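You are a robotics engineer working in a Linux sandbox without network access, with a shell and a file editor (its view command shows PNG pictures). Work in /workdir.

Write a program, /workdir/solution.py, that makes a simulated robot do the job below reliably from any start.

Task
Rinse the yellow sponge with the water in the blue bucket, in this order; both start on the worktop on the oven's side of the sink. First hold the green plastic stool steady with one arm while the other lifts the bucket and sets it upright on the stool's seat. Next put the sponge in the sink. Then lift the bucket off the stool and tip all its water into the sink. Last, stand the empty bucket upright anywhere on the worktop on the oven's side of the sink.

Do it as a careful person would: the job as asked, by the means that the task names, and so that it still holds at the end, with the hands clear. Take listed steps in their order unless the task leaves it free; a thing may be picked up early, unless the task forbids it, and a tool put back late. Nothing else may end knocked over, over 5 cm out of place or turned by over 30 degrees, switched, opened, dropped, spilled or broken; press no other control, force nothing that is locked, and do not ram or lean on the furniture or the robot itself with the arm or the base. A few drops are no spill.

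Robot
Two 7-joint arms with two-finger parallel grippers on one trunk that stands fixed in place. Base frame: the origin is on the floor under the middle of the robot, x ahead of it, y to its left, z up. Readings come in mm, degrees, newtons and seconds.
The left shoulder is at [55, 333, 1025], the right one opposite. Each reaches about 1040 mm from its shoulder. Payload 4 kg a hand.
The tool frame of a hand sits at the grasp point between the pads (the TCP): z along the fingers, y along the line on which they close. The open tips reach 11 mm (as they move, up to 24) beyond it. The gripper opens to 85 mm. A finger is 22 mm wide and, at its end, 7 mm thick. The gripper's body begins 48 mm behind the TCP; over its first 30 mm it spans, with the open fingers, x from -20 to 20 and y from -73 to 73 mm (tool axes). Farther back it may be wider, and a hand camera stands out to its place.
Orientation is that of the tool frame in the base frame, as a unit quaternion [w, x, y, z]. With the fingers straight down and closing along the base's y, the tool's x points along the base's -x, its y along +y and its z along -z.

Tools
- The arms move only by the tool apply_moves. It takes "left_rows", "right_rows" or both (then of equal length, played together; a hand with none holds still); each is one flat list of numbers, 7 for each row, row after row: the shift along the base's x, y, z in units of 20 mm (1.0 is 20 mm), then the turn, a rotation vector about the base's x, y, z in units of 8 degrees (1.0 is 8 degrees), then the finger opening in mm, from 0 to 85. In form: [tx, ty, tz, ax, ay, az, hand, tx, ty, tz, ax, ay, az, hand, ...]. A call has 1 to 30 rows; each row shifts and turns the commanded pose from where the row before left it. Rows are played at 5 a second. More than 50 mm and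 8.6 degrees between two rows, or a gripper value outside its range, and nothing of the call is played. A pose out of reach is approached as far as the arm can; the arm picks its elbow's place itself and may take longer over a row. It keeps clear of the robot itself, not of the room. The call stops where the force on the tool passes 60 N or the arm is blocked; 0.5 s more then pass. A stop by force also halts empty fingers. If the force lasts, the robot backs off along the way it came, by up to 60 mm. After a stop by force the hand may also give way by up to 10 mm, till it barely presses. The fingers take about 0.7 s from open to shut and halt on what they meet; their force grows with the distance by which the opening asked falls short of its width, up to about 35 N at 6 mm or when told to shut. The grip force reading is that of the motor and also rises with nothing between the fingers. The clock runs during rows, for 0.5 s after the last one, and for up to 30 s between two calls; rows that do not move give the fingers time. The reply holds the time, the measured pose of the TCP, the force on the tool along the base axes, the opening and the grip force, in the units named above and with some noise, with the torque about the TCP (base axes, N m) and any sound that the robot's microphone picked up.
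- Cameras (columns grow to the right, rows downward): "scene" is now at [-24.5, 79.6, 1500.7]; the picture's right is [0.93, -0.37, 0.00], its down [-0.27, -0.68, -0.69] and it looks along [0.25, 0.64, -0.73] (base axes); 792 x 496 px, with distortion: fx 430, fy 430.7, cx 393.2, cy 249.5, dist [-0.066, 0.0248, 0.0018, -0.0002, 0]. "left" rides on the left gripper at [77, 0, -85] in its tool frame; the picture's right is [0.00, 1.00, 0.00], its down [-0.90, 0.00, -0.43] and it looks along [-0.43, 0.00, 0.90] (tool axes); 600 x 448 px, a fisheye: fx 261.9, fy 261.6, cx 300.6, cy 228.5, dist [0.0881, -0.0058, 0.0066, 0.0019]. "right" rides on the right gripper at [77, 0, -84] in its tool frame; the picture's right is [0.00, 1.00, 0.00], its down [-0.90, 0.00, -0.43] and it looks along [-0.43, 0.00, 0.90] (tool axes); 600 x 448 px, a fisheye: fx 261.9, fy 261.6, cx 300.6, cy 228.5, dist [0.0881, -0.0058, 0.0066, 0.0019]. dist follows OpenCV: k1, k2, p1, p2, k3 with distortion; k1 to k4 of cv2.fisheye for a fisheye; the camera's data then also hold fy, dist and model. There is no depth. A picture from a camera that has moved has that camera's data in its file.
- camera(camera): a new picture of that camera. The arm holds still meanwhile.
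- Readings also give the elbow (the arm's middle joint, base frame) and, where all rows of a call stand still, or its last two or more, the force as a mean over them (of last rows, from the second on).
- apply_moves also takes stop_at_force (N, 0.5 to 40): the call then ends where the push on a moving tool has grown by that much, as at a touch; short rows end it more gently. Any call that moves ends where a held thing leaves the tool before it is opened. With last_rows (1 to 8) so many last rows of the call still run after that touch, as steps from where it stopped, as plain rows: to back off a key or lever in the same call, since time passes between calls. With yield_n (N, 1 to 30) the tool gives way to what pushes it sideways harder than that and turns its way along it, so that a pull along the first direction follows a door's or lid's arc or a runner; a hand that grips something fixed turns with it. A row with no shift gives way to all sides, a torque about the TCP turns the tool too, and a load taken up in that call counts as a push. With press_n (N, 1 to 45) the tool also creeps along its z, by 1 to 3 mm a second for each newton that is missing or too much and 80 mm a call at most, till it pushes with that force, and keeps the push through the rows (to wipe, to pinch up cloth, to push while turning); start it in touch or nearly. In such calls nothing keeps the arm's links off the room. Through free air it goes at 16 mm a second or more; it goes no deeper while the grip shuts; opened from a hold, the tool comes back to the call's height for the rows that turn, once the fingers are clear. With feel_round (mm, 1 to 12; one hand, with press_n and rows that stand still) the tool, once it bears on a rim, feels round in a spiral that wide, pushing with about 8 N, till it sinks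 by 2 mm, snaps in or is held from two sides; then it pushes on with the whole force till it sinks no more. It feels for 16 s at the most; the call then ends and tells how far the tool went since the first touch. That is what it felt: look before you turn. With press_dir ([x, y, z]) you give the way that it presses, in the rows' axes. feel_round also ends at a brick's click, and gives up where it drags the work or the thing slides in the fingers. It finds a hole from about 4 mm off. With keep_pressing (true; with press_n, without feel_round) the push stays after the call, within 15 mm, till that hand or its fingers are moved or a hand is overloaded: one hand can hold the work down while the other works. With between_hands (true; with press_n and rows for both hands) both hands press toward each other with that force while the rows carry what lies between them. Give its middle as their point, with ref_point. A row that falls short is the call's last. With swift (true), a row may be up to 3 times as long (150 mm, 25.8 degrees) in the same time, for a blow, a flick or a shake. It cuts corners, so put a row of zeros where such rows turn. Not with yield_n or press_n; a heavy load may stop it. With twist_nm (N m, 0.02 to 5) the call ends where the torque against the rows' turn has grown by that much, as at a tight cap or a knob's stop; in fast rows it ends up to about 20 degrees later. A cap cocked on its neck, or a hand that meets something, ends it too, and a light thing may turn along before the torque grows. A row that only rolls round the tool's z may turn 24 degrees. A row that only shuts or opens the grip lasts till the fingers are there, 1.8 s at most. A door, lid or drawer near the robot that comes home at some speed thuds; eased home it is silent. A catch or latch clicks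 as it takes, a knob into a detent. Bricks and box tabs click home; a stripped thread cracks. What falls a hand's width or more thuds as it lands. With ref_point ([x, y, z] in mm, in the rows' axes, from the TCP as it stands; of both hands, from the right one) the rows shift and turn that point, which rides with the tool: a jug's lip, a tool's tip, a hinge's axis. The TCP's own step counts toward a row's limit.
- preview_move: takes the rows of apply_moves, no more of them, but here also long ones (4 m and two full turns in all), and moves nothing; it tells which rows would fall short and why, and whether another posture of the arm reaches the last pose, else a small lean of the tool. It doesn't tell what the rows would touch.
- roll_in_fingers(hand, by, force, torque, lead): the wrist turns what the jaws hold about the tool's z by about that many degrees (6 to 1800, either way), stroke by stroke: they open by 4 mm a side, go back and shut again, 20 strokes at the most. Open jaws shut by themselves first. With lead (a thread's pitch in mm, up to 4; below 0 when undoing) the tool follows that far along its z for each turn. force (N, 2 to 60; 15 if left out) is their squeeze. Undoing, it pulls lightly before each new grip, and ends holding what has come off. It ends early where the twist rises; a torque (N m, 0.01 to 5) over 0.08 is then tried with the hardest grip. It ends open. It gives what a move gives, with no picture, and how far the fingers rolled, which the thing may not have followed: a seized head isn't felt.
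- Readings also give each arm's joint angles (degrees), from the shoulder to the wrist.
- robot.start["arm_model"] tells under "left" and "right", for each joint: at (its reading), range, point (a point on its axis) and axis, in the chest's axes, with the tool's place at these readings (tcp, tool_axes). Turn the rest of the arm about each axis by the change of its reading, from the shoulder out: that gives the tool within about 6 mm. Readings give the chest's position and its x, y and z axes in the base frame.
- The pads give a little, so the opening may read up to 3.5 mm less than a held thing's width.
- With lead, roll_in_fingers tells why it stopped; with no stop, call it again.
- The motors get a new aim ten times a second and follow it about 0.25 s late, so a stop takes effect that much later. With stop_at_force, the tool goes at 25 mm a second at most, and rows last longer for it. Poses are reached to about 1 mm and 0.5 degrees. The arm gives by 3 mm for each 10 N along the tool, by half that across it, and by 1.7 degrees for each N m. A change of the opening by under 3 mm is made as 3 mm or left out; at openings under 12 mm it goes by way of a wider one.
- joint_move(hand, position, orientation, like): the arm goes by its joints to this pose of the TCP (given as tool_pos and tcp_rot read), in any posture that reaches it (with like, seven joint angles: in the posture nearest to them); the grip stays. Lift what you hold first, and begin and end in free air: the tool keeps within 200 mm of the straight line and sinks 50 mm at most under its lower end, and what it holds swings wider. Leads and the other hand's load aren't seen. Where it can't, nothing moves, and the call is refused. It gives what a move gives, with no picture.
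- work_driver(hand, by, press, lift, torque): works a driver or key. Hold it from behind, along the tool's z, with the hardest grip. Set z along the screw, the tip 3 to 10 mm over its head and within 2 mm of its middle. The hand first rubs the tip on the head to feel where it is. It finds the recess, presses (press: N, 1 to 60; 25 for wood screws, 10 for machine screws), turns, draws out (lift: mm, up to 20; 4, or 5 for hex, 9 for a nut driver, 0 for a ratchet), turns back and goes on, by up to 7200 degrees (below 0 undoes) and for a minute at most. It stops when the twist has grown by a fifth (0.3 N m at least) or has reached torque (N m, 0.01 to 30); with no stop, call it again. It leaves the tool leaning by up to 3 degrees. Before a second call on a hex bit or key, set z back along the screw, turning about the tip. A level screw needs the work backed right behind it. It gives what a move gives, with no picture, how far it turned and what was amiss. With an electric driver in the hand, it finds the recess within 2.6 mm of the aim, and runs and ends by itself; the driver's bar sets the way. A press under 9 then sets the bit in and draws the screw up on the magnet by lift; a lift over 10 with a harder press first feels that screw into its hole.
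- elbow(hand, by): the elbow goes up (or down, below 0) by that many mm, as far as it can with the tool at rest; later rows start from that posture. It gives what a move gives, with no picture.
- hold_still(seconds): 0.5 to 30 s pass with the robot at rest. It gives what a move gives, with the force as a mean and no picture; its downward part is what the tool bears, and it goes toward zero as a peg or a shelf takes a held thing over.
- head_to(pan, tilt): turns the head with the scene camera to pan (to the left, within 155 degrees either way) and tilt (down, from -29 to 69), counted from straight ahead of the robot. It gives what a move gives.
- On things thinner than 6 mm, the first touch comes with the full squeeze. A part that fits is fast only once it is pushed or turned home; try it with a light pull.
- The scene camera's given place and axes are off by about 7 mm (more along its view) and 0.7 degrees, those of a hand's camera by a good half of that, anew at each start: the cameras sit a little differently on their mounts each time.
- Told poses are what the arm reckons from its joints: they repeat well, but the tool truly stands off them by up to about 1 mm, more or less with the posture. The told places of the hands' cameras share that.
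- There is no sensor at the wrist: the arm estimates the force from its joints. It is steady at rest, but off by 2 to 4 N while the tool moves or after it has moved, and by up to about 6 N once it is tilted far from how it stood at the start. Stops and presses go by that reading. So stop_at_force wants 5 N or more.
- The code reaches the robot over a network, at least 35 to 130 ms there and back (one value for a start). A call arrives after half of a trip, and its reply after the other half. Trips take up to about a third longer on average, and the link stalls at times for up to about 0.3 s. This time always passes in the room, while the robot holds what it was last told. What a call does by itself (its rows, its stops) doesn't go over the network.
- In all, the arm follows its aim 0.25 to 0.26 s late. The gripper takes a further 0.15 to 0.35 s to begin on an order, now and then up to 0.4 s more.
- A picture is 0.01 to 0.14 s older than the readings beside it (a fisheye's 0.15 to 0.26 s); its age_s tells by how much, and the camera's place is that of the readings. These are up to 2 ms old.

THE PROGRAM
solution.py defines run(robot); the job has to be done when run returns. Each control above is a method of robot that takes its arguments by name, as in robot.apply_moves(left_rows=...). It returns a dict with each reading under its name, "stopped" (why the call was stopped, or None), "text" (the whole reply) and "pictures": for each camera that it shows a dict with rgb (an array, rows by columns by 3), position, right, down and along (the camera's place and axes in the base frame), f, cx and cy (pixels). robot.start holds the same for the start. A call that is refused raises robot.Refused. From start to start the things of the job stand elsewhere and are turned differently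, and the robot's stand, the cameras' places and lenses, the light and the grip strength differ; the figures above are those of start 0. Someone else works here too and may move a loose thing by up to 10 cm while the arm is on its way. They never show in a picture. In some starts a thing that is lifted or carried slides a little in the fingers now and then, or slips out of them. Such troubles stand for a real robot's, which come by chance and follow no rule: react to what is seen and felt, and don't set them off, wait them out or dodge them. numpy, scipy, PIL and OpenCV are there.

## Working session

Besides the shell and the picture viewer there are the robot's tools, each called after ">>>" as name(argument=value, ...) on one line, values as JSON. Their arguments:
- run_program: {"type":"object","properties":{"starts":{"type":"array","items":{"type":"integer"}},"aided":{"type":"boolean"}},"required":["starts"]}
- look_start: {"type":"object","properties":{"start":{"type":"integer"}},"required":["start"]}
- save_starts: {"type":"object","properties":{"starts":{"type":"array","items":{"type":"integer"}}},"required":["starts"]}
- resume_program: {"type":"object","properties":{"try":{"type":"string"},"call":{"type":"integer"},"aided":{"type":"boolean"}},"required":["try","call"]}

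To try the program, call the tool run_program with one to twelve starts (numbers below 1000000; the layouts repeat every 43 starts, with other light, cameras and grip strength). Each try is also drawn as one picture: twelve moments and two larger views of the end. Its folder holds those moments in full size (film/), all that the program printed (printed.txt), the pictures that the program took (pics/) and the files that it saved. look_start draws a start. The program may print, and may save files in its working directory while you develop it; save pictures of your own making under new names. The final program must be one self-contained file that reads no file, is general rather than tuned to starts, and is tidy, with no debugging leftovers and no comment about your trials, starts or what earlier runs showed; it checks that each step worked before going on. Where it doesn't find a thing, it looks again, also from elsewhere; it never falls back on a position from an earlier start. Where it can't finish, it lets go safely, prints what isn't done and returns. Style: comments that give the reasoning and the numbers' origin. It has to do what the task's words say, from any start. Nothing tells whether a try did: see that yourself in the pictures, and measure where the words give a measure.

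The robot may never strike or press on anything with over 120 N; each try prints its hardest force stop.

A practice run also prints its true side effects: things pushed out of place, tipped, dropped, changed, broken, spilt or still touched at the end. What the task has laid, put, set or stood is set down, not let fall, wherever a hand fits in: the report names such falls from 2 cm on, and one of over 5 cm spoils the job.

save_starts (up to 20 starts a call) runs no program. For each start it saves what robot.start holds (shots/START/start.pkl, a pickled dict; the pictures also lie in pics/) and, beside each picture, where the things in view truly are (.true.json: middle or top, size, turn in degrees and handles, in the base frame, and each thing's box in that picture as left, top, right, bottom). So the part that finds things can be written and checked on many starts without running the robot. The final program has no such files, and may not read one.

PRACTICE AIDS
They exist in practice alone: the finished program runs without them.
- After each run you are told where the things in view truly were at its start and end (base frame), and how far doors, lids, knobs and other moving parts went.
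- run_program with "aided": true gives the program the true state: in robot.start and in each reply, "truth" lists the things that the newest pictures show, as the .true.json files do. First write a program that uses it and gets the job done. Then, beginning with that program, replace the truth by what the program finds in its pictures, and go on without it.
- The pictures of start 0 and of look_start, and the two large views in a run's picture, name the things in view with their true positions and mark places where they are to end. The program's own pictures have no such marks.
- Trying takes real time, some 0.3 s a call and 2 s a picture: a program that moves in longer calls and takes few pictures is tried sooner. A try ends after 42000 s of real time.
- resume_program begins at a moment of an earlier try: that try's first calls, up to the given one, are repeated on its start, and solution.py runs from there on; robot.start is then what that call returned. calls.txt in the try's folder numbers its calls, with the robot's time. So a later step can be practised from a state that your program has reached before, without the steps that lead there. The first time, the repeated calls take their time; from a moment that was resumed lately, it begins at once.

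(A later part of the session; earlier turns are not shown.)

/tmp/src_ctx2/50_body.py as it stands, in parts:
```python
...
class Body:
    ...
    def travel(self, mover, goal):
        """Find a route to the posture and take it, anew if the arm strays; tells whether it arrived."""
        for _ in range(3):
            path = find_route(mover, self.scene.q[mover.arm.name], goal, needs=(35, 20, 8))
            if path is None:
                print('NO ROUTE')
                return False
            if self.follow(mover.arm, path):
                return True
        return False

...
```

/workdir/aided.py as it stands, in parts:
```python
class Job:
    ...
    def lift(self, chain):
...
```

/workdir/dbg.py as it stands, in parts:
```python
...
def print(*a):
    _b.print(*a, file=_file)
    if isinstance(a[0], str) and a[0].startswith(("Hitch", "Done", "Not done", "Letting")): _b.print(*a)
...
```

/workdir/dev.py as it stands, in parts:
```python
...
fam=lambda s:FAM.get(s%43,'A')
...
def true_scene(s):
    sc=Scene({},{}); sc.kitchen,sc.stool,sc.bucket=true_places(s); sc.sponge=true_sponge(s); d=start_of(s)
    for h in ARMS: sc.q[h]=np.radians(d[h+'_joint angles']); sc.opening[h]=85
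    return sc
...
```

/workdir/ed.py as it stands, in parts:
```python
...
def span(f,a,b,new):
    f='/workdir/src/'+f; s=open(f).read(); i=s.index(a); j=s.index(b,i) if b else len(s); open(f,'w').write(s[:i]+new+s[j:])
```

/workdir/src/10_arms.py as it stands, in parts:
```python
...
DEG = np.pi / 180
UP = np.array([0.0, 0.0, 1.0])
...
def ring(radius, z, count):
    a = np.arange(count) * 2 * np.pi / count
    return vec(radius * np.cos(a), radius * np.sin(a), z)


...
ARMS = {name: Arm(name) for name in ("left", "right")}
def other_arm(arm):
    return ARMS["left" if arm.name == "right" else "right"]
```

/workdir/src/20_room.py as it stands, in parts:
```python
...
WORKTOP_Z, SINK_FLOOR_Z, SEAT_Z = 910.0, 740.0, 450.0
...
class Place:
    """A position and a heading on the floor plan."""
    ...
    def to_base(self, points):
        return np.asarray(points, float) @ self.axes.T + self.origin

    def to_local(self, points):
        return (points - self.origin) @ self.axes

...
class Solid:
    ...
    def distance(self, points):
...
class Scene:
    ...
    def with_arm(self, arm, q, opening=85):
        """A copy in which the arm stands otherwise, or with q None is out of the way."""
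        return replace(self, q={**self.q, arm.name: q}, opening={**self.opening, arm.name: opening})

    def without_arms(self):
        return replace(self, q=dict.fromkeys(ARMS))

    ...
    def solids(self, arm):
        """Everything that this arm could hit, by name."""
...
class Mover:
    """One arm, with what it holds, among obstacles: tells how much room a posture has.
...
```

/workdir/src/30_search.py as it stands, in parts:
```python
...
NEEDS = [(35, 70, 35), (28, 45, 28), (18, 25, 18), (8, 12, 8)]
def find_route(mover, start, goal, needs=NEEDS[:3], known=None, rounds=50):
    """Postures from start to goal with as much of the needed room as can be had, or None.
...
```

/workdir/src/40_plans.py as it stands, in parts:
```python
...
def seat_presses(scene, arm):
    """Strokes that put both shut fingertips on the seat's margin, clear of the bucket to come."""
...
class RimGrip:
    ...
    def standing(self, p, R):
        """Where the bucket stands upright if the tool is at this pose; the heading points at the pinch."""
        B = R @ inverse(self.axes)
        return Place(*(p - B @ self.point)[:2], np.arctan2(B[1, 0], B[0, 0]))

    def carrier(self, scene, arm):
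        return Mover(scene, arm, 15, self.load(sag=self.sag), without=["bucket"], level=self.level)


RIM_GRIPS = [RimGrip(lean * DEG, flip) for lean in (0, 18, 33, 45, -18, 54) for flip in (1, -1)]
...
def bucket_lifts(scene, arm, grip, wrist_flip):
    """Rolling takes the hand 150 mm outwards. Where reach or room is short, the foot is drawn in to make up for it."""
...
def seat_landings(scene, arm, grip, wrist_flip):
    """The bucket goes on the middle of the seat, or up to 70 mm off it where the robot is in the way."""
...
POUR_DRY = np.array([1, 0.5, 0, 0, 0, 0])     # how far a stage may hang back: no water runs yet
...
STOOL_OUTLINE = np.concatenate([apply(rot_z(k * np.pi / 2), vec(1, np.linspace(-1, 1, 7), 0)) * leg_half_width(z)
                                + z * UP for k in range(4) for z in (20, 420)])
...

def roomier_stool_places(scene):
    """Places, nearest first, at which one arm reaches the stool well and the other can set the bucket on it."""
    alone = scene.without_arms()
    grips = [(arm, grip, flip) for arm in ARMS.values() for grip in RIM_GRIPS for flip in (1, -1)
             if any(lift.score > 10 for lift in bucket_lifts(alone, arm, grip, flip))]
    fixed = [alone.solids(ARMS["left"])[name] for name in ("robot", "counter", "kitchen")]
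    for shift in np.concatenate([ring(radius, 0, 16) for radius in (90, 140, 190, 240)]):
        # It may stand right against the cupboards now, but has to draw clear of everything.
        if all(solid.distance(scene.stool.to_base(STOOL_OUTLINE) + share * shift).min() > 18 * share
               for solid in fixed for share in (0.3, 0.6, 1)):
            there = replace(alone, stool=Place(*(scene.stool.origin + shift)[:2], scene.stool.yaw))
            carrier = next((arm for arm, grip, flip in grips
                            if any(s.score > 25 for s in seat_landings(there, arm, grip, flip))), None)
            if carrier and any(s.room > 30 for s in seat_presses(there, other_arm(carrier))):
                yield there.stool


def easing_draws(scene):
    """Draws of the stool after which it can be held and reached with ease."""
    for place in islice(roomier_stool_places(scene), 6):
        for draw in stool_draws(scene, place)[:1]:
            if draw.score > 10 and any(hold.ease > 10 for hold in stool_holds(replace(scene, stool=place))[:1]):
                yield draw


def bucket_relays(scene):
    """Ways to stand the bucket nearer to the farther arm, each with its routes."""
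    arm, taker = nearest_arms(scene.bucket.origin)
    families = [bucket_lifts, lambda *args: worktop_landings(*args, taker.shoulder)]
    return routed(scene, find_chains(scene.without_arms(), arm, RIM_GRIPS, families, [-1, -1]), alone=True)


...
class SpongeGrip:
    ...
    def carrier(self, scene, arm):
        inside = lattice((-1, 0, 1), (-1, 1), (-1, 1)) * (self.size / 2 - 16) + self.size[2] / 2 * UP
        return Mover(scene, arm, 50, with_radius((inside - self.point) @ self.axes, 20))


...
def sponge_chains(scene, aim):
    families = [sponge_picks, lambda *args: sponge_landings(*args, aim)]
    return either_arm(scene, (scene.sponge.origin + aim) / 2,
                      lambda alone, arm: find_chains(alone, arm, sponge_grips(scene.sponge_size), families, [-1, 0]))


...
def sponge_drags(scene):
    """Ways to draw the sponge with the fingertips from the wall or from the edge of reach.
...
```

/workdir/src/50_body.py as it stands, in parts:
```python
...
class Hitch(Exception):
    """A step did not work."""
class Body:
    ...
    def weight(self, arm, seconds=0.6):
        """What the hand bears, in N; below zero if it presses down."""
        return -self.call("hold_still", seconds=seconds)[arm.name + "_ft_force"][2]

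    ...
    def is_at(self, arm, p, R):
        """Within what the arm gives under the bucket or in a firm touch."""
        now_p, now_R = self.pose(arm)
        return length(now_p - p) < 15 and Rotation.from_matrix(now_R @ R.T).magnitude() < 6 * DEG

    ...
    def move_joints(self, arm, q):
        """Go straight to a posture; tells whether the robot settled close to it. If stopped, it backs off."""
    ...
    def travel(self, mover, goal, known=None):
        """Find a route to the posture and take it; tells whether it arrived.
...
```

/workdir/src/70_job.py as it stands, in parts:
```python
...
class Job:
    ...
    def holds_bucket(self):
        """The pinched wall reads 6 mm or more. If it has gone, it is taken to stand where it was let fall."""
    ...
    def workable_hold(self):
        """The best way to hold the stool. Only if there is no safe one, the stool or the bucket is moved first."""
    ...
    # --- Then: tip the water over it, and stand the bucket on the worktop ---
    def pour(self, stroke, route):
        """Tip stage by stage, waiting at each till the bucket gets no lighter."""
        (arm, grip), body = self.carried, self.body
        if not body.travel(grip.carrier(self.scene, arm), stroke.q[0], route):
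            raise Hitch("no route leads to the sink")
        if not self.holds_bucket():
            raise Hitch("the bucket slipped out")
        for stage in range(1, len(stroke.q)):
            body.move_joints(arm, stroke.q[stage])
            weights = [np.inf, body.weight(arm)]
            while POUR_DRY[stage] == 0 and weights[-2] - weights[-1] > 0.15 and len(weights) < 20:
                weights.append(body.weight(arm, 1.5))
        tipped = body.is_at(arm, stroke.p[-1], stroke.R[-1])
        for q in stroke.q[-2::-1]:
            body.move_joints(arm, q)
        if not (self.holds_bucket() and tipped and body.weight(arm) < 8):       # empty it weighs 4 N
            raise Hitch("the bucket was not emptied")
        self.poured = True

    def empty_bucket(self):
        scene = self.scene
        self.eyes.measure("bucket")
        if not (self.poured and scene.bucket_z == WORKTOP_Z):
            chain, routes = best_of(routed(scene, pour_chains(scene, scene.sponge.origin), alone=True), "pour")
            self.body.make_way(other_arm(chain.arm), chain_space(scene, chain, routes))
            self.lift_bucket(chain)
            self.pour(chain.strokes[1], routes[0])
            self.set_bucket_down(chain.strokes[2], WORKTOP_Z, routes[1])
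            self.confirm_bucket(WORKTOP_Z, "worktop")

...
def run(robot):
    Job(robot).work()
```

```bash
cd /workdir && python3 - <<'E'
from ed import *
s=open('src/50_body.py').read().replace('_swing','swing'); open('src/50_body.py','w').write(s)
span('70_job.py','    def pour(self, stroke, route):','    def empty_bucket','''    def tip_to(self, q, wet):
        """Go on to a stage of the pour and wait till the bucket gets no lighter; tells whether it got there.

        The wrist is near its strength: it may lag, and so stop the move, till some water has run.
        """
        arm, body = self.carried[0], self.body
        for _ in range(3):
            free, weights = body.swing(arm, q), [np.inf, body.weight(arm)]
            while wet and weights[-2] - weights[-1] > 0.15 and len(weights) < 20:
                weights.append(body.weight(arm, 1.5))
            if free:
                break
        return free

    def pour(self, stroke, route):
        (arm, grip), body = self.carried, self.body
        if not body.travel(grip.carrier(self.scene, arm), stroke.q[0], route):
            raise Hitch("no route leads to the sink")
        if not self.holds_bucket():
            raise Hitch("the bucket slipped out")
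        for stage in range(1, len(stroke.q)):
            if not self.tip_to(stroke.q[stage], wet=POUR_DRY[stage] == 0):
                break
        tipped = body.is_at(arm, stroke.p[-1], stroke.R[-1])
        for q in stroke.q[stage - 1::-1]:
            body.move_joints(arm, q)
        if not (self.holds_bucket() and tipped and body.weight(arm) < 8):       # empty it weighs 4 N
            raise Hitch("the bucket was not emptied")
        self.poured = True

''')
span('40_plans.py','def roomier_stool_places','def easing_draws','''def roomier_stool_places(scene):
    """Places at which one arm reaches the stool and the other can set the bucket on it: the best two of each
    ring round its present place, from the inside out."""
    alone = scene.without_arms()
    grips = [(arm, grip, flip) for arm in ARMS.values() for grip in RIM_GRIPS for flip in (1, -1)
             if any(lift.score > 10 for lift in bucket_lifts(alone, arm, grip, flip))]
    fixed = [alone.solids(ARMS["left"])[name] for name in ("robot", "counter", "kitchen")]

    def ease(place, carrier):
        there, landing = replace(alone, stool=place), 0
        press = max((s.score for s in seat_presses(there, other_arm(carrier))), default=0)
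        for arm, grip, flip in grips:
            if arm is carrier and 10 < press and landing < min(press, 25):
                landing = max([landing] + [s.score for s in seat_landings(there, arm, grip, flip)])
        return min(press, landing)

    for radius in (90, 140, 190, 240):
        # It may stand right against the cupboards now, but has to draw clear of everything.
        places = [Place(*(scene.stool.origin + shift)[:2], scene.stool.yaw) for shift in ring(radius, 0, radius // 4)
                  if all(solid.distance(scene.stool.to_base(STOOL_OUTLINE) + share * shift).min() > 18 * share
                         for solid in fixed for share in (0.3, 0.6, 1))]
        eases = [max((ease(place, arm) for arm in {row[0] for row in grips}), default=0) for place in places]
        yield from (places[k] for k in np.argsort(eases)[:-3:-1] if eases[k] > 12)


''')
E
cat dev.py | head -60
cat > t35.py <<'E'
# Monte Carlo of workable_hold with measurement noise
from dev import *
import sys
def hs(h):
    a,b=h.chain.strokes
    return '%s %s ease %d room %d grip %d rooms %d %d sc %d %d'%(h.arm.name,'press' if h.pressing else 'leg',h.ease,h.stroke.room,RIM_GRIPS.index(h.chain.grip),a.room,b.room,a.score,b.score)
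def noisy(p,d,a,rng): return Place(*(p.origin[:2]+rng.normal(0,d,2)),p.yaw+rng.normal(0,a*DEG))
n=int(sys.argv[1])
for s in map(int,sys.argv[2:]):
  for rep in range(n):
    rng=np.random.default_rng(rep*100+s); T=true_scene(s); sc=true_scene(s)
    sc.kitchen=noisy(T.kitchen,3,.3,rng); sc.bucket=noisy(T.bucket,4,5,rng); sc.stool=noisy(T.stool,8,1,rng)
    sc.bare_from=min(-610,sc.kitchen.to_local(sc.bucket.origin)[0]-140)
    j=Job.__new__(Job); j.scene=sc; j.relayed=False; log=[]
    def draw(d):
        m=d.stroke.p[3]-d.stroke.p[2]; log.append('draw %s %d'%(np.round(m[:2]),d.score)); T.stool=Place(*(T.stool.origin+m)[:2],T.stool.yaw); sc.stool=noisy(T.stool,8,1,rng)
    def relay(*a):
        j.relayed=True; c,r=next(bucket_relays(sc)); a,b=(c.grip.standing(k.p[1],k.R[1]) for k in c.strokes); sc.bucket=noisy(Place(*b.origin[:2],sc.bucket.yaw+b.yaw-a.yaw),5,5,rng); log.append('relay')
    j.draw_stool=draw; j.relay_bucket=relay; t=time.time()
    try:
        h=j.workable_hold(); r=hs(h)
        alone=sc.with_arm(h.chain.arm,None)
        if not find_route(Mover(alone,h.arm,0 if h.pressing else 85),sc.q[h.arm.name],h.stroke.q[0],NEEDS): r+=' NO ROUTE'
    except Hitch as e: r='FAIL '+str(e)
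    print(s,fam(s),log,r,'%.0fs'%(time.time()-t),flush=True)
E
./build.sh; export OMP_NUM_THREADS=1; (timeout 560 python3 t35.py 4 5 > /tmp/a.txt &  timeout 560 python3 t35.py 1 8 13 27 30 4 41 > /tmp/b.txt; wait); cat /tmp/a.txt /tmp/b.txt
```

```text
import glob,pickle,time,json
for f in sorted(glob.glob('/workdir/src/*.py')): exec(compile(open(f).read(),f,'exec'))
from geo import truth
np.set_printoptions(precision=0,suppress=True,linewidth=170)
def true_places(s):
    T=truth(s); s%=43
    if 'sink bowl inside' in T: k=T['sink bowl inside']; K=Place(*k['top'][:2],k['yaw']*DEG)
    else: K={7:Place(772,793,0),28:Place(893,-372,-np.pi/2)}[s]
    st=T['plastic stool']; b=T['bucket']
    return K,Place(*st['centre'][:2],st['yaw']*DEG),Place(*b['centre'][:2],(b['yaw']-90)*DEG)
FAM={s:'B' for s in (1,5,8,13,15,21,27,31,37)}|{s:'C' for s in (2,4,28,30,41)}|{29:'E'}|{s:'D' for s in (9,10,16,18,20,23,24,35,38,42)}
fam=lambda s:FAM.get(s%43,'A')
def true_sponge(s):
    t=truth(s).get('sponge')
    if not t: return None
    c=np.array(t['corners'])[:,:2]; e=[c[1]-c[0],c[2]-c[1]]; e=max(e,key=lambda v:v@v)
    return Place(*t['centre'][:2],np.arctan2(e[1],e[0]))
def start_of(s): return pickle.load(open(f'/workdir/shots/{s}/start.pkl','rb'))
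def true_scene(s):
    sc=Scene({},{}); sc.kitchen,sc.stool,sc.bucket=true_places(s); sc.sponge=true_sponge(s); d=start_of(s)
    for h in ARMS: sc.q[h]=np.radians(d[h+'_joint angles']); sc.opening[h]=85
    return sc
def why(m,q):
    c,r=m.spheres(q); p,R=m.arm.pose(q)
    out={'joint':(round(float(joint_room(q)*m.MM_PER_RADIAN)),int(np.minimum(q-Q_LOW,Q_HIGH-q).argmin())+1),'reach':(round(3*(735-float(length(p-HAND*R[:,2]-m.arm.shoulder)))),0)}
    for n,s in m.solids.items():
        g=s.distance(c)-r
        if n in m.near: g[HAND_PART]+=m.near[n]; g[FINGER_PART]=np.inf
        out[n]=(round(float(g.min())),int(g.argmin()))
    return 'room %d '%m.room(q)+' '.join('%s:%d@%d'%(k,*v) for k,v in sorted(out.items(),key=lambda kv:kv[1][0])[:3])
def load_pic(f):
    p=json.load(open(f[:-4]+'.json')); p['rgb']=cv2.imread(f)[:,:,::-1].copy(); return p
def run_view(f,spheres=None):
    p=load_pic(f); first=load_pic(f[:f.rindex('/')]+'/000'+f[f.rindex('_'):])
    return View(p,colour_cast(first['rgb']),np.array([[0,0,-5000.,1]]) if spheres is None else spheres)
def overlay(f,v,shape,base,B,col=(0,255,255),im=None):
    im=cv2.imread(f) if im is None else im
    px=np.moveaxis(np.mgrid[:v.size[1],:v.size[0]][::-1],0,-1).astype(float)
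    o,r=apply(inverse(B),v.position-base),v.rays(px)@B; m=np.uint8(shape.gaps(o,r,shape.closest(o,r)).min(-1)<0)
    im[(m>0)&(cv2.erode(m,np.ones((3,3),np.uint8))==0)]=col; return im
2196 solution.py
5 B ['draw [-139.   13.] 33'] right press ease 5 room 9 grip 4 rooms 40 39 sc 28 31 53s
5 B ['draw [-139.  -13.] 33'] right press ease 24 room 30 grip 7 rooms 40 36 sc 36 24 49s
5 B ['draw [-139.  -13.] 34'] right press ease 22 room 39 grip 7 rooms 40 36 sc 34 22 44s
5 B ['draw [-90.   0.] 35'] right press ease 14 room 21 grip 7 rooms 34 40 sc 23 14 52s
8 B ['draw [-113.  -82.] 25'] right press ease 21 room 35 grip 5 rooms 40 38 sc 38 21 59s
13 B ['draw [-59. -68.] 35'] right press ease 21 room 25 grip 4 rooms 40 39 sc 39 30 38s
27 B ['draw [-135.   37.] 29'] right press ease 27 room 40 grip 4 rooms 40 40 sc 38 27 62s
30 C ['draw [-37. -82.] 33'] left press ease 20 room 40 grip 6 rooms 40 40 sc 39 20 54s
4 C ['draw [ -31. -136.] 29'] left press ease 13 room 40 grip 5 rooms 40 27 sc 38 13 92s
41 C ['draw [ -32. -187.] 30'] left press ease 24 room 40 grip 3 rooms 40 39 sc 32 24 120s
```

```bash
cd /workdir && cat > t36.py <<'E'
from dev import *
import sys
for s in range(43):
    sc=true_scene(s)
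    if not sc.sponge: print(s,'no sponge truth'); continue
    sc.bare_from=min(-610,sc.kitchen.to_local(sc.bucket.origin)[0]-140,sc.kitchen.to_local(sc.sponge.origin)[0]-87)
    sc.bucket=Place(*sc.stool.origin[:2]); sc.bucket_z=SEAT_Z; aim=sc.kitchen.origin+SINK_FLOOR_Z*UP
    out=[]
    for k in range(3):
        C=sponge_chains(sc,aim)
        if C: out.append('pick %d'%C[0].score)
        if C and C[0].score>5: break
        D=sponge_drags(sc)
        if not D: out.append('NO DRAG'); break
        d=D[0].stroke; m=d.p[2]-d.p[1]; out.append('DRAG room %d sc %d %s'%(d.room,d.score,m[:2])); sc.sponge=Place(*(sc.sponge.origin+m)[:2],sc.sponge.yaw)
    print(s,fam(s),out,flush=True)
E
export OMP_NUM_THREADS=1; timeout 570 python3 t36.py
```

```text
0 no sponge truth
1 B ['DRAG room 28 sc 25 [-152.  -89.]', 'pick 31']
2 C ['pick 35']
3 A ['pick 22']
4 C ['DRAG room 40 sc 29 [-121.  -83.]', 'pick 17']
5 B ['pick 26']
6 A ['DRAG room 40 sc 47 [ 43. -87.]', 'pick 34']
7 A ['DRAG room 27 sc 30 [  15. -112.]', 'pick 24']
8 B ['DRAG room 37 sc 30 [-289.  -19.]', 'pick 33']
9 D ['pick 33']
10 no sponge truth
11 A ['pick 13']
12 A ['pick 35']
13 B ['pick 4', 'DRAG room 40 sc 29 [-148.  -33.]', 'pick 35']
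14 no sponge truth
15 B ['pick 17']
16 D ['pick 33']
17 no sponge truth
18 D ['pick 28']
19 A ['pick -8', 'DRAG room 39 sc 44 [ -7. -93.]', 'pick 29']
20 D ['DRAG room 40 sc 46 [-70. -96.]', 'pick 21']
21 B ['DRAG room 40 sc 35 [-146. -231.]', 'pick 31']
22 no sponge truth
23 D ['pick 32']
24 D ['pick 33']
25 no sponge truth
26 A ['pick 14']
27 B ['pick 33']
28 C ['pick 9']
29 E ['pick 31']
30 C ['pick -2', 'DRAG room 33 sc 13 [-104. -114.]', 'pick 29']
31 B ['pick 31']
32 no sponge truth
33 no sponge truth
34 no sponge truth
35 no sponge truth
36 no sponge truth
37 B ['pick -7', 'DRAG room 39 sc 41 [-134. -113.]', 'pick 30']
38 D ['pick 23']
39 no sponge truth
40 no sponge truth
41 C ['pick 25']
42 D ['DRAG room 16 sc 14 [-165. -178.]', 'pick 30']
```

>>> run_program(starts=[91,43,53,54,57,59,60,62,63,65,75,49], aided=true)

```text
start 91: the program ran to its end; ended at 559 s after 209 calls; force stops 0; side effects: none; picture: runs/023_start91/film.png
truly, at the start (base frame, mm): plastic stool middle [125.0, 613.0, 225.0], turned 95.0 degrees; bucket middle [518.0, 696.0, 1042.0], turned -55.0 degrees; green stool seat top [125.0, 613.0, 450.0], turned 95.0 degrees; sponge middle [837.0, 604.0, 926.0]; sink bowl inside top [593.0, 228.0, 740.0], turned -90.0 degrees; sink bowl middle [595.0, 228.0, 752.0], turned -90.0 degrees; bucket handle middle [410.0, 619.0, 1148.0], turned to 93.0 degrees (shut 93.0, open -93.0); tap spout middle [750.0, 228.0, 1182.0], turned to 0.0 degrees (shut 0.0, open 60.0); pastry brush middle [460.0, -320.0, 916.0], turned -178.0 degrees; tap lever middle [828.0, 168.0, 982.0], turned to -0.0 degrees (shut 0.0, open 40.0)
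truly, at the end (base frame, mm): plastic stool middle [115.0, 624.0, 225.0], turned 97.0 degrees; bucket middle [440.0, 668.0, 1042.0], turned 5.0 degrees; green stool seat top [115.0, 624.0, 450.0], turned 97.0 degrees; sink bowl inside top [593.0, 228.0, 740.0], turned -90.0 degrees; sink bowl middle [595.0, 228.0, 752.0], turned -90.0 degrees; left baking unit sink cupboard door middle [327.0, 422.0, 443.0], turned to 0.0 degrees (shut 0.0, open 94.0)
truly, parts that move: bucket handle turns from 93 (shut) to -93 (open) degrees: 93 at the start, 72.7 to 93 on the way, 93 at the end; tap spout turns from 0 (shut) to 60 (open) degrees: 0 at the start, 0 to 0 on the way, 0 at the end; tap lever turns from 0 (shut) to 40 (open) degrees: -0 at the start, -0 to -0 on the way, -0 at the end; kitchen scale tare button slides from 0 (shut) to 2 (open) mm: -0 at the start, -0 to -0 on the way, -0 at the end; top baking unit drawer slides from 0 (shut) to 475 (open) mm: 0 at the start, 0 to 0 on the way, 0 at the end; left baking unit sink cupboard door turns from 0 (shut) to 94 (open) degrees: 0 at the start, 0 to 0 on the way, 0 at the end; top deck oven temperature dial turns from 0 (shut) to 270 (open) degrees: -0 at the start, -0 to -0 on the way, -0 at the end; second baking unit drawer slides from 0 (shut) to 475 (open) mm: 0 at the start, 0 to 0 on the way, 0 at the end
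Done.

start 43: the program ran to its end; ended at 298 s after 139 calls; force stops 0; side effects: none; picture: runs/023_start43/film.png
truly, at the start (base frame, mm): plastic stool middle [555.0, 163.0, 225.0], turned -11.0 degrees; bucket middle [147.0, 628.0, 1042.0], turned -140.0 degrees; green stool seat top [555.0, 163.0, 450.0], turned -11.0 degrees; sink bowl inside top [622.0, 793.0, 740.0], turned 0.0 degrees; sink bowl middle [622.0, 794.0, 752.0], turned 0.0 degrees; left baking unit worktop top [-6.0, 788.0, 910.0], turned 0.0 degrees; bucket handle middle [61.0, 729.0, 1148.0], turned to 93.0 degrees (shut 93.0, open -93.0)
truly, at the end (base frame, mm): plastic stool middle [559.0, 161.0, 225.0], turned -11.0 degrees; bucket middle [211.0, 754.0, 1042.0], turned -39.0 degrees; green stool seat top [559.0, 161.0, 450.0], turned -11.0 degrees; sink bowl inside top [622.0, 793.0, 740.0], turned 0.0 degrees; sink bowl middle [622.0, 794.0, 752.0], turned 0.0 degrees; left baking unit worktop top [-6.0, 788.0, 910.0], turned 0.0 degrees; bucket handle middle [127.0, 651.0, 1148.0], turned to 93.0 degrees (shut 93.0, open -93.0)
truly, parts that move: bucket handle turns from 93 (shut) to -93 (open) degrees: 93 at the start, 78.6 to 93 on the way, 93 at the end; tap spout turns from 0 (shut) to 60 (open) degrees: 0 at the start, 0 to 0 on the way, 0 at the end; left baking unit sink cupboard door turns from 0 (shut) to 94 (open) degrees: 0 at the start, 0 to 0 on the way, 0 at the end; tap lever turns from 0 (shut) to 40 (open) degrees: -0 at the start, -0 to -0 on the way, -0 at the end; top baking unit drawer slides from 0 (shut) to 475 (open) mm: 0 at the start, 0 to 0 on the way, 0 at the end; second baking unit drawer slides from 0 (shut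) to 475 (open) mm: 0 at the start, 0 to 0 on the way, 0 at the end; right baking unit sink cupboard door turns from 0 (shut) to 94 (open) degrees: 0 at the start, 0 to 0 on the way, 0 at the end
Done.

start 53: the program ran to its end; ended at 419 s after 165 calls; force stops 0; side effects: mixing bowl was pushed out of place; picture: runs/023_start53/film.png
truly, at the start (base frame, mm): plastic stool middle [479.0, -85.0, 225.0], turned 148.0 degrees; bucket middle [494.0, 385.0, 1042.0], turned -136.0 degrees; green stool seat top [479.0, -85.0, 450.0], turned 148.0 degrees; sponge middle [812.0, 600.0, 926.0]; sink bowl inside top [895.0, 227.0, 740.0], turned -45.0 degrees; sink bowl middle [896.0, 228.0, 752.0], turned -45.0 degrees; left baking unit worktop top [447.0, 668.0, 910.0], turned -45.0 degrees; bucket handle middle [401.0, 480.0, 1148.0], turned to 93.0 degrees (shut 93.0, open -93.0); kitchen scale tare button middle [259.0, 553.0, 929.0], slid to -0.0 (shut 0.0, open 2.0); kitchen scale middle [281.0, 653.0, 919.0], turned -45.0 degrees
truly, at the end (base frame, mm): plastic stool middle [473.0, -91.0, 225.0], turned 150.0 degrees; bucket middle [515.0, 658.0, 1051.0], turned -29.0 degrees; green stool seat top [473.0, -91.0, 450.0], turned 150.0 degrees; sponge middle [757.0, 267.0, 756.0]; sink bowl inside top [895.0, 227.0, 740.0], turned -45.0 degrees; sink bowl middle [896.0, 228.0, 752.0], turned -45.0 degrees; left baking unit worktop top [447.0, 668.0, 910.0], turned -45.0 degrees; bucket handle middle [461.0, 540.0, 1160.0], turned to 93.0 degrees (shut 93.0, open -93.0)
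truly, parts that move: bucket handle turns from 93 (shut) to -93 (open) degrees: 93 at the start, 93 to 93 on the way, 93 at the end; kitchen scale tare button slides from 0 (shut) to 2 (open) mm: -0 at the start, -0 to -0 on the way, -0 at the end; left baking unit sink cupboard door turns from 0 (shut) to 94 (open) degrees: 0 at the start, 0 to 0 on the way, 0 at the end; right baking unit sink cupboard door turns from 0 (shut) to 94 (open) degrees: 0 at the start, 0 to 0 on the way, 0 at the end; tap spout turns from 0 (shut) to 60 (open) degrees: 0 at the start, 0 to 0 on the way, 0 at the end; tap lever turns from 0 (shut) to 40 (open) degrees: -0 at the start, -0 to -0 on the way, -0 at the end; top baking unit drawer slides from 0 (shut) to 475 (open) mm: 0 at the start, 0 to 0 on the way, 0 at the end; second baking unit drawer slides from 0 (shut) to 475 (open) mm: 0 at the start, 0 to 0 on the way, 0 at the end
Done.

start 54: the program ran to its end; ended at 348 s after 152 calls; force stops 0; side effects: none; picture: runs/023_start54/film.png
truly, at the start (base frame, mm): plastic stool middle [492.0, 181.0, 225.0], turned 84.0 degrees; bucket middle [403.0, 660.0, 1042.0], turned 99.0 degrees; green stool seat top [492.0, 181.0, 450.0], turned 84.0 degrees; sponge middle [306.0, 956.0, 926.0]; sink bowl middle [822.0, 844.0, 752.0], turned 0.0 degrees; left baking unit worktop top [194.0, 838.0, 910.0], turned 0.0 degrees; bucket handle middle [534.0, 680.0, 1148.0], turned to 93.0 degrees (shut 93.0, open -93.0); kitchen scale tare button middle [146.0, 624.0, 929.0], slid to -0.0 (shut 0.0, open 2.0); kitchen scale middle [91.0, 710.0, 919.0], turned 0.0 degrees
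truly, at the end (base frame, mm): plastic stool middle [505.0, 172.0, 225.0], turned 81.0 degrees; bucket middle [444.0, 793.0, 1042.0], turned 158.0 degrees; sink bowl inside top [822.0, 843.0, 740.0], turned 0.0 degrees; sink bowl middle [822.0, 844.0, 752.0], turned 0.0 degrees; bucket handle middle [494.0, 916.0, 1148.0], turned to 93.0 degrees (shut 93.0, open -93.0)
truly, parts that move: bucket handle turns from 93 (shut) to -93 (open) degrees: 93 at the start, 90.4 to 93 on the way, 93 at the end; kitchen scale tare button slides from 0 (shut) to 2 (open) mm: -0 at the start, -0 to -0 on the way, -0 at the end; left baking unit sink cupboard door turns from 0 (shut) to 94 (open) degrees: 0 at the start, 0 to 0 on the way, 0 at the end; top baking unit drawer slides from 0 (shut) to 475 (open) mm: 0 at the start, 0 to 0 on the way, 0 at the end; second baking unit drawer slides from 0 (shut) to 475 (open) mm: 0 at the start, 0 to 0 on the way, 0 at the end; tap spout turns from 0 (shut) to 60 (open) degrees: 0 at the start, 0 to 0 on the way, 0 at the end; tap lever turns from 0 (shut) to 40 (open) degrees: -0 at the start, -0 to -0 on the way, -0 at the end
Done.

start 57: the program ran to its end; ended at 535 s after 232 calls; force stops 0; side effects: bucket tipped; spilled 836 ml or g; bucket was dropped, not set down; something was spilt; picture: runs/023_start57/film.png
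truly, at the start (base frame, mm): plastic stool middle [482.0, 108.0, 225.0], turned 128.0 degrees; bucket middle [342.0, 600.0, 1042.0], turned 94.0 degrees; green stool seat top [482.0, 108.0, 450.0], turned 128.0 degrees; sponge middle [323.0, 1027.0, 926.0]; sink bowl inside top [772.0, 793.0, 740.0], turned 0.0 degrees; sink bowl middle [772.0, 794.0, 752.0], turned 0.0 degrees; bucket handle middle [475.0, 608.0, 1148.0], turned to 93.0 degrees (shut 93.0, open -93.0); kitchen scale tare button middle [85.0, 574.0, 929.0], slid to -0.0 (shut 0.0, open 2.0); kitchen scale middle [30.0, 660.0, 919.0], turned 0.0 degrees
truly, at the end (base frame, mm): plastic stool middle [479.0, 109.0, 225.0], turned 128.0 degrees; bucket middle [435.0, 32.0, 568.0], turned 151.0 degrees; sink bowl inside top [772.0, 793.0, 740.0], turned 0.0 degrees; sink bowl middle [772.0, 794.0, 752.0], turned 0.0 degrees; bucket handle middle [411.0, -93.0, 456.0], turned to -93.0 degrees (shut 93.0, open -93.0)
truly, parts that move: bucket handle turns from 93 (shut) to -93 (open) degrees: 93 at the start, -93 to 93 on the way, -93 at the end; kitchen scale tare button slides from 0 (shut) to 2 (open) mm: -0 at the start, -0 to -0 on the way, -0 at the end; left baking unit sink cupboard door turns from 0 (shut) to 94 (open) degrees: 0 at the start, 0 to 0 on the way, 0 at the end; tap spout turns from 0 (shut) to 60 (open) degrees: 0 at the start, 0 to 0.1 on the way, 0.1 at the end; top baking unit drawer slides from 0 (shut) to 475 (open) mm: 0 at the start, 0 to 0 on the way, 0 at the end; second baking unit drawer slides from 0 (shut) to 475 (open) mm: 0 at the start, 0 to 0 on the way, 0 at the end; tap lever turns from 0 (shut) to 40 (open) degrees: -0 at the start, -0 to -0 on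 the way, -0 at the end
Hitch: the left arm was stopped on its way.
Hitch: the bucket does not show where it was.
Hitch: the jaws are not on the bucket's wall.
Hitch: the bucket was not found.
Hitch: the jaws are not on the bucket's wall.
Not done: tip the water into the sink and stand the bucket on the worktop; leave the stool where it stood.

start 59: the program ran to its end; ended at 97 s after 41 calls; force stops 0; side effects: bucket tipped; stool is still touched; bucket is still touched; picture: runs/023_start59/film.png
truly, at the start (base frame, mm): plastic stool middle [418.0, -204.0, 225.0], turned -112.0 degrees; bucket middle [413.0, 404.0, 1042.0], turned -136.0 degrees; green stool seat top [418.0, -204.0, 450.0], turned -112.0 degrees; sponge middle [709.0, 513.0, 926.0]; sink bowl inside top [895.0, 227.0, 740.0], turned -45.0 degrees; sink bowl middle [896.0, 228.0, 752.0], turned -45.0 degrees; bucket handle middle [321.0, 500.0, 1148.0], turned to 93.0 degrees (shut 93.0, open -93.0); kitchen scale tare button middle [147.0, 564.0, 929.0], slid to -0.0 (shut 0.0, open 2.0)
truly, at the end (base frame, mm): plastic stool middle [413.0, -205.0, 225.0], turned -110.0 degrees; bucket middle [482.0, -226.0, 619.0], turned 108.0 degrees; green stool seat top [413.0, -205.0, 450.0], turned -110.0 degrees; sponge middle [709.0, 513.0, 926.0]; sink bowl inside top [895.0, 227.0, 740.0], turned -45.0 degrees; sink bowl middle [896.0, 228.0, 752.0], turned -45.0 degrees; left baking unit worktop top [447.0, 668.0, 910.0], turned -45.0 degrees; bucket handle middle [642.0, -172.0, 611.0], turned to 93.0 degrees (shut 93.0, open -93.0)
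truly, parts that move: bucket handle turns from 93 (shut) to -93 (open) degrees: 93 at the start, 93 to 93 on the way, 93 at the end; kitchen scale tare button slides from 0 (shut) to 2 (open) mm: -0 at the start, -0 to -0 on the way, -0 at the end; tap spout turns from 0 (shut) to 60 (open) degrees: 0 at the start, 0 to 0 on the way, 0 at the end
Hitch: no route leads to the bucket's place.
Letting go is not safe: the left arm was stopped on its way.
Not done: set the bucket on the held stool; put the sponge in the sink; tip the water into the sink and stand the bucket on the worktop; leave the stool where it stood.

start 60: the program ran to its end; ended at 328 s after 143 calls; force stops 0; side effects: spilled 4 ml or g; picture: runs/023_start60/film.png
truly, at the start (base frame, mm): plastic stool middle [434.0, 167.0, 225.0], turned -58.0 degrees; bucket middle [194.0, 695.0, 1042.0], turned 19.0 degrees; green stool seat top [434.0, 167.0, 450.0], turned -58.0 degrees; sponge middle [334.0, 937.0, 926.0]; sink bowl inside top [672.0, 793.0, 740.0], turned 0.0 degrees; sink bowl middle [672.0, 794.0, 752.0], turned 0.0 degrees; left baking unit worktop top [44.0, 788.0, 910.0], turned 0.0 degrees; bucket handle middle [237.0, 569.0, 1148.0], turned to 93.0 degrees (shut 93.0, open -93.0)
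truly, at the end (base frame, mm): plastic stool middle [439.0, 164.0, 225.0], turned -61.0 degrees; bucket middle [243.0, 712.0, 1042.0], turned -139.0 degrees; green stool seat top [439.0, 164.0, 450.0], turned -61.0 degrees; sink bowl inside top [672.0, 793.0, 740.0], turned 0.0 degrees; sink bowl middle [672.0, 794.0, 752.0], turned 0.0 degrees; left baking unit worktop top [44.0, 788.0, 910.0], turned 0.0 degrees; bucket handle middle [155.0, 812.0, 1148.0], turned to 93.0 degrees (shut 93.0, open -93.0)
truly, parts that move: bucket handle turns from 93 (shut) to -93 (open) degrees: 93 at the start, 93 to 93 on the way, 93 at the end; tap spout turns from 0 (shut) to 60 (open) degrees: 0 at the start, 0 to 0 on the way, 0 at the end; left baking unit sink cupboard door turns from 0 (shut) to 94 (open) degrees: 0 at the start, 0 to 0 on the way, 0 at the end; tap lever turns from 0 (shut) to 40 (open) degrees: -0 at the start, -0 to -0 on the way, -0 at the end; kitchen scale tare button slides from 0 (shut) to 2 (open) mm: -0 at the start, -0 to -0 on the way, -0 at the end; top baking unit drawer slides from 0 (shut) to 475 (open) mm: 0 at the start, 0 to 0 on the way, 0 at the end
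Done.

start 62: the program ran to its end; ended at 345 s after 145 calls; force stops 0; side effects: none; picture: runs/023_start62/film.png
truly, at the start (base frame, mm): plastic stool middle [490.0, 162.0, 225.0], turned -77.0 degrees; bucket middle [256.0, 660.0, 1042.0], turned -81.0 degrees; green stool seat top [490.0, 162.0, 450.0], turned -77.0 degrees; sink bowl inside top [672.0, 793.0, 740.0], turned 0.0 degrees; sink bowl middle [672.0, 794.0, 752.0], turned 0.0 degrees; left baking unit worktop top [44.0, 788.0, 910.0], turned 0.0 degrees; bucket handle middle [125.0, 640.0, 1148.0], turned to 93.0 degrees (shut 93.0, open -93.0)
truly, at the end (base frame, mm): plastic stool middle [498.0, 158.0, 225.0], turned -80.0 degrees; bucket middle [249.0, 646.0, 1042.0], turned -110.0 degrees; sink bowl inside top [672.0, 793.0, 740.0], turned 0.0 degrees; sink bowl middle [672.0, 794.0, 752.0], turned 0.0 degrees; bucket handle middle [125.0, 691.0, 1148.0], turned to 93.0 degrees (shut 93.0, open -93.0)
truly, parts that move: bucket handle turns from 93 (shut) to -93 (open) degrees: 93 at the start, 93 to 93 on the way, 93 at the end; left baking unit sink cupboard door turns from 0 (shut) to 94 (open) degrees: 0 at the start, 0 to 0 on the way, 0 at the end; kitchen scale tare button slides from 0 (shut) to 2 (open) mm: -0 at the start, -0 to -0 on the way, -0 at the end; top baking unit drawer slides from 0 (shut) to 475 (open) mm: 0 at the start, 0 to 0 on the way, 0 at the end; tap spout turns from 0 (shut) to 60 (open) degrees: 0 at the start, 0 to 0 on the way, 0 at the end; tap lever turns from 0 (shut) to 40 (open) degrees: -0 at the start, -0 to -0 on the way, -0 at the end; second baking unit drawer slides from 0 (shut) to 475 (open) mm: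 0 at the start, 0 to 0 on the way, 0 at the end
Done.

start 63: the program ran to its end; ended at 82 s after 35 calls; force stops 0; side effects: bucket tipped; stool is still touched; bucket is still touched; picture: runs/023_start63/film.png
truly, at the start (base frame, mm): plastic stool middle [467.0, -308.0, 225.0], turned -65.0 degrees; bucket middle [583.0, 385.0, 1042.0], turned 102.0 degrees; green stool seat top [467.0, -308.0, 450.0], turned -65.0 degrees; sponge middle [675.0, 682.0, 926.0]; sink bowl inside top [965.0, 156.0, 740.0], turned -45.0 degrees; sink bowl middle [966.0, 157.0, 752.0], turned -45.0 degrees; left baking unit worktop top [517.0, 597.0, 910.0], turned -45.0 degrees; kitchen scale tare button middle [211.0, 487.0, 929.0], slid to -0.0 (shut 0.0, open 2.0)
truly, at the end (base frame, mm): plastic stool middle [457.0, -302.0, 225.0], turned -62.0 degrees; bucket middle [408.0, -233.0, 613.0], turned 42.0 degrees; green stool seat top [457.0, -302.0, 450.0], turned -62.0 degrees; sponge middle [675.0, 682.0, 926.0]; sink bowl inside top [965.0, 156.0, 740.0], turned -45.0 degrees; sink bowl middle [966.0, 157.0, 752.0], turned -45.0 degrees; left baking unit worktop top [517.0, 597.0, 910.0], turned -45.0 degrees; bucket handle middle [517.0, -363.0, 601.0], turned to 93.0 degrees (shut 93.0, open -93.0)
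truly, parts that move: kitchen scale tare button slides from 0 (shut) to 2 (open) mm: -0 at the start, -0 to -0 on the way, -0 at the end; bucket handle turns from 93 (shut) to -93 (open) degrees: 93 at the start, 93 to 93 on the way, 93 at the end
Hitch: the left arm was stopped on its way.
Letting go is not safe: the left arm was stopped on its way.
Not done: set the bucket on the held stool; put the sponge in the sink; tip the water into the sink and stand the bucket on the worktop; leave the stool where it stood.

start 65: the program ran to its end; ended at 305 s after 127 calls; force stops 0; side effects: none; picture: runs/023_start65/film.png
truly, at the start (base frame, mm): plastic stool middle [427.0, 292.0, 225.0], turned -81.0 degrees; bucket middle [235.0, 680.0, 1042.0], turned -98.0 degrees; green stool seat top [427.0, 292.0, 450.0], turned -81.0 degrees; sink bowl inside top [622.0, 843.0, 740.0], turned 0.0 degrees; sink bowl middle [622.0, 844.0, 752.0], turned 0.0 degrees; left baking unit worktop top [-6.0, 838.0, 910.0], turned 0.0 degrees; bucket handle middle [104.0, 699.0, 1148.0], turned to 93.0 degrees (shut 93.0, open -93.0)
truly, at the end (base frame, mm): plastic stool middle [434.0, 288.0, 225.0], turned -83.0 degrees; bucket middle [203.0, 718.0, 1042.0], turned -119.0 degrees; green stool seat top [434.0, 288.0, 450.0], turned -83.0 degrees; sink bowl inside top [622.0, 843.0, 740.0], turned 0.0 degrees; sink bowl middle [622.0, 844.0, 752.0], turned 0.0 degrees; left baking unit worktop top [-6.0, 838.0, 910.0], turned 0.0 degrees; bucket handle middle [86.0, 782.0, 1148.0], turned to 93.0 degrees (shut 93.0, open -93.0)
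truly, parts that move: bucket handle turns from 93 (shut) to -93 (open) degrees: 93 at the start, 93 to 93 on the way, 93 at the end; left baking unit sink cupboard door turns from 0 (shut) to 94 (open) degrees: 0 at the start, 0 to 0 on the way, 0 at the end; right baking unit sink cupboard door turns from 0 (shut) to 94 (open) degrees: 0 at the start, 0 to 0 on the way, 0 at the end; tap spout turns from 0 (shut) to 60 (open) degrees: 0 at the start, 0 to 0 on the way, 0 at the end; top baking unit drawer slides from 0 (shut) to 475 (open) mm: 0 at the start, 0 to 0 on the way, 0 at the end; second baking unit drawer slides from 0 (shut) to 475 (open) mm: 0 at the start, 0 to 0 on the way, 0 at the end; tap lever turns from 0 (shut) to 40 (open) degrees: -0 at the start, -0 to -0 on the way, -0 at the end
Done.

start 75: the program ran to its end; ended at 398 s after 182 calls; force stops 0; side effects: none; picture: runs/023_start75/film.png
truly, at the start (base frame, mm): plastic stool middle [558.0, 320.0, 225.0], turned -1.0 degrees; bucket middle [238.0, 737.0, 1042.0], turned 96.0 degrees; green stool seat top [558.0, 320.0, 450.0], turned -1.0 degrees; sink bowl inside top [622.0, 793.0, 740.0], turned 0.0 degrees; sink bowl middle [622.0, 794.0, 752.0], turned 0.0 degrees; left baking unit worktop top [-6.0, 788.0, 910.0], turned 0.0 degrees; bucket handle middle [370.0, 750.0, 1148.0], turned to 93.0 degrees (shut 93.0, open -93.0)
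truly, at the end (base frame, mm): plastic stool middle [558.0, 317.0, 225.0], turned -2.0 degrees; bucket middle [169.0, 778.0, 1042.0], turned 100.0 degrees; green stool seat top [558.0, 317.0, 450.0], turned -2.0 degrees; sink bowl inside top [622.0, 793.0, 740.0], turned 0.0 degrees; sink bowl middle [622.0, 794.0, 752.0], turned 0.0 degrees; left baking unit worktop top [-6.0, 788.0, 910.0], turned 0.0 degrees; bucket handle middle [300.0, 802.0, 1148.0], turned to 93.0 degrees (shut 93.0, open -93.0); left baking unit sink cupboard door middle [428.0, 527.0, 443.0], turned to 0.0 degrees (shut 0.0, open 94.0)
truly, parts that move: bucket handle turns from 93 (shut) to -93 (open) degrees: 93 at the start, 81 to 93 on the way, 93 at the end; right baking unit sink cupboard door turns from 0 (shut) to 94 (open) degrees: 0 at the start, 0 to 0 on the way, 0 at the end; left baking unit sink cupboard door turns from 0 (shut) to 94 (open) degrees: 0 at the start, 0 to 0 on the way, 0 at the end; tap spout turns from 0 (shut) to 60 (open) degrees: 0 at the start, 0 to 0 on the way, 0 at the end; top baking unit drawer slides from 0 (shut) to 475 (open) mm: 0 at the start, 0 to 0 on the way, 0 at the end; kitchen scale tare button slides from 0 (shut) to 2 (open) mm: -0 at the start, -0 to -0 on the way, -0 at the end
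Hitch: the stool was not found.
Done.

start 49: the program ran to its end; ended at 354 s after 148 calls; force stops 0; side effects: none; picture: runs/023_start49/film.png
truly, at the start (base frame, mm): plastic stool middle [434.0, 242.0, 225.0], turned -26.0 degrees; bucket middle [226.0, 676.0, 1042.0], turned 144.0 degrees; green stool seat top [434.0, 242.0, 450.0], turned -26.0 degrees; sponge middle [69.0, 1009.0, 926.0]; sink bowl inside top [672.0, 843.0, 740.0], turned 0.0 degrees; sink bowl middle [672.0, 844.0, 752.0], turned 0.0 degrees; left baking unit worktop top [44.0, 838.0, 910.0], turned 0.0 degrees; bucket handle middle [304.0, 784.0, 1148.0], turned to 93.0 degrees (shut 93.0, open -93.0)
truly, at the end (base frame, mm): plastic stool middle [427.0, 237.0, 225.0], turned -24.0 degrees; bucket middle [186.0, 831.0, 1042.0], turned 110.0 degrees; green stool seat top [427.0, 237.0, 450.0], turned -24.0 degrees; sink bowl inside top [672.0, 843.0, 740.0], turned 0.0 degrees; sink bowl middle [672.0, 844.0, 752.0], turned 0.0 degrees; left baking unit worktop top [44.0, 838.0, 910.0], turned 0.0 degrees; bucket handle middle [311.0, 876.0, 1148.0], turned to 93.0 degrees (shut 93.0, open -93.0)
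truly, parts that move: bucket handle turns from 93 (shut) to -93 (open) degrees: 93 at the start, 82 to 93 on the way, 93 at the end; left baking unit sink cupboard door turns from 0 (shut) to 94 (open) degrees: 0 at the start, 0 to 0 on the way, 0 at the end; tap spout turns from 0 (shut) to 60 (open) degrees: 0 at the start, 0 to 0 on the way, 0 at the end; kitchen scale tare button slides from 0 (shut) to 2 (open) mm: -0 at the start, -0 to -0 on the way, -0 at the end; top baking unit drawer slides from 0 (shut) to 475 (open) mm: 0 at the start, 0 to 0 on the way, 0 at the end; second baking unit drawer slides from 0 (shut) to 475 (open) mm: 0 at the start, 0 to 0 on the way, 0 at the end; tap lever turns from 0 (shut) to 40 (open) degrees: -0 at the start, -0 to -0 on the way, -0 at the end
Done.
```

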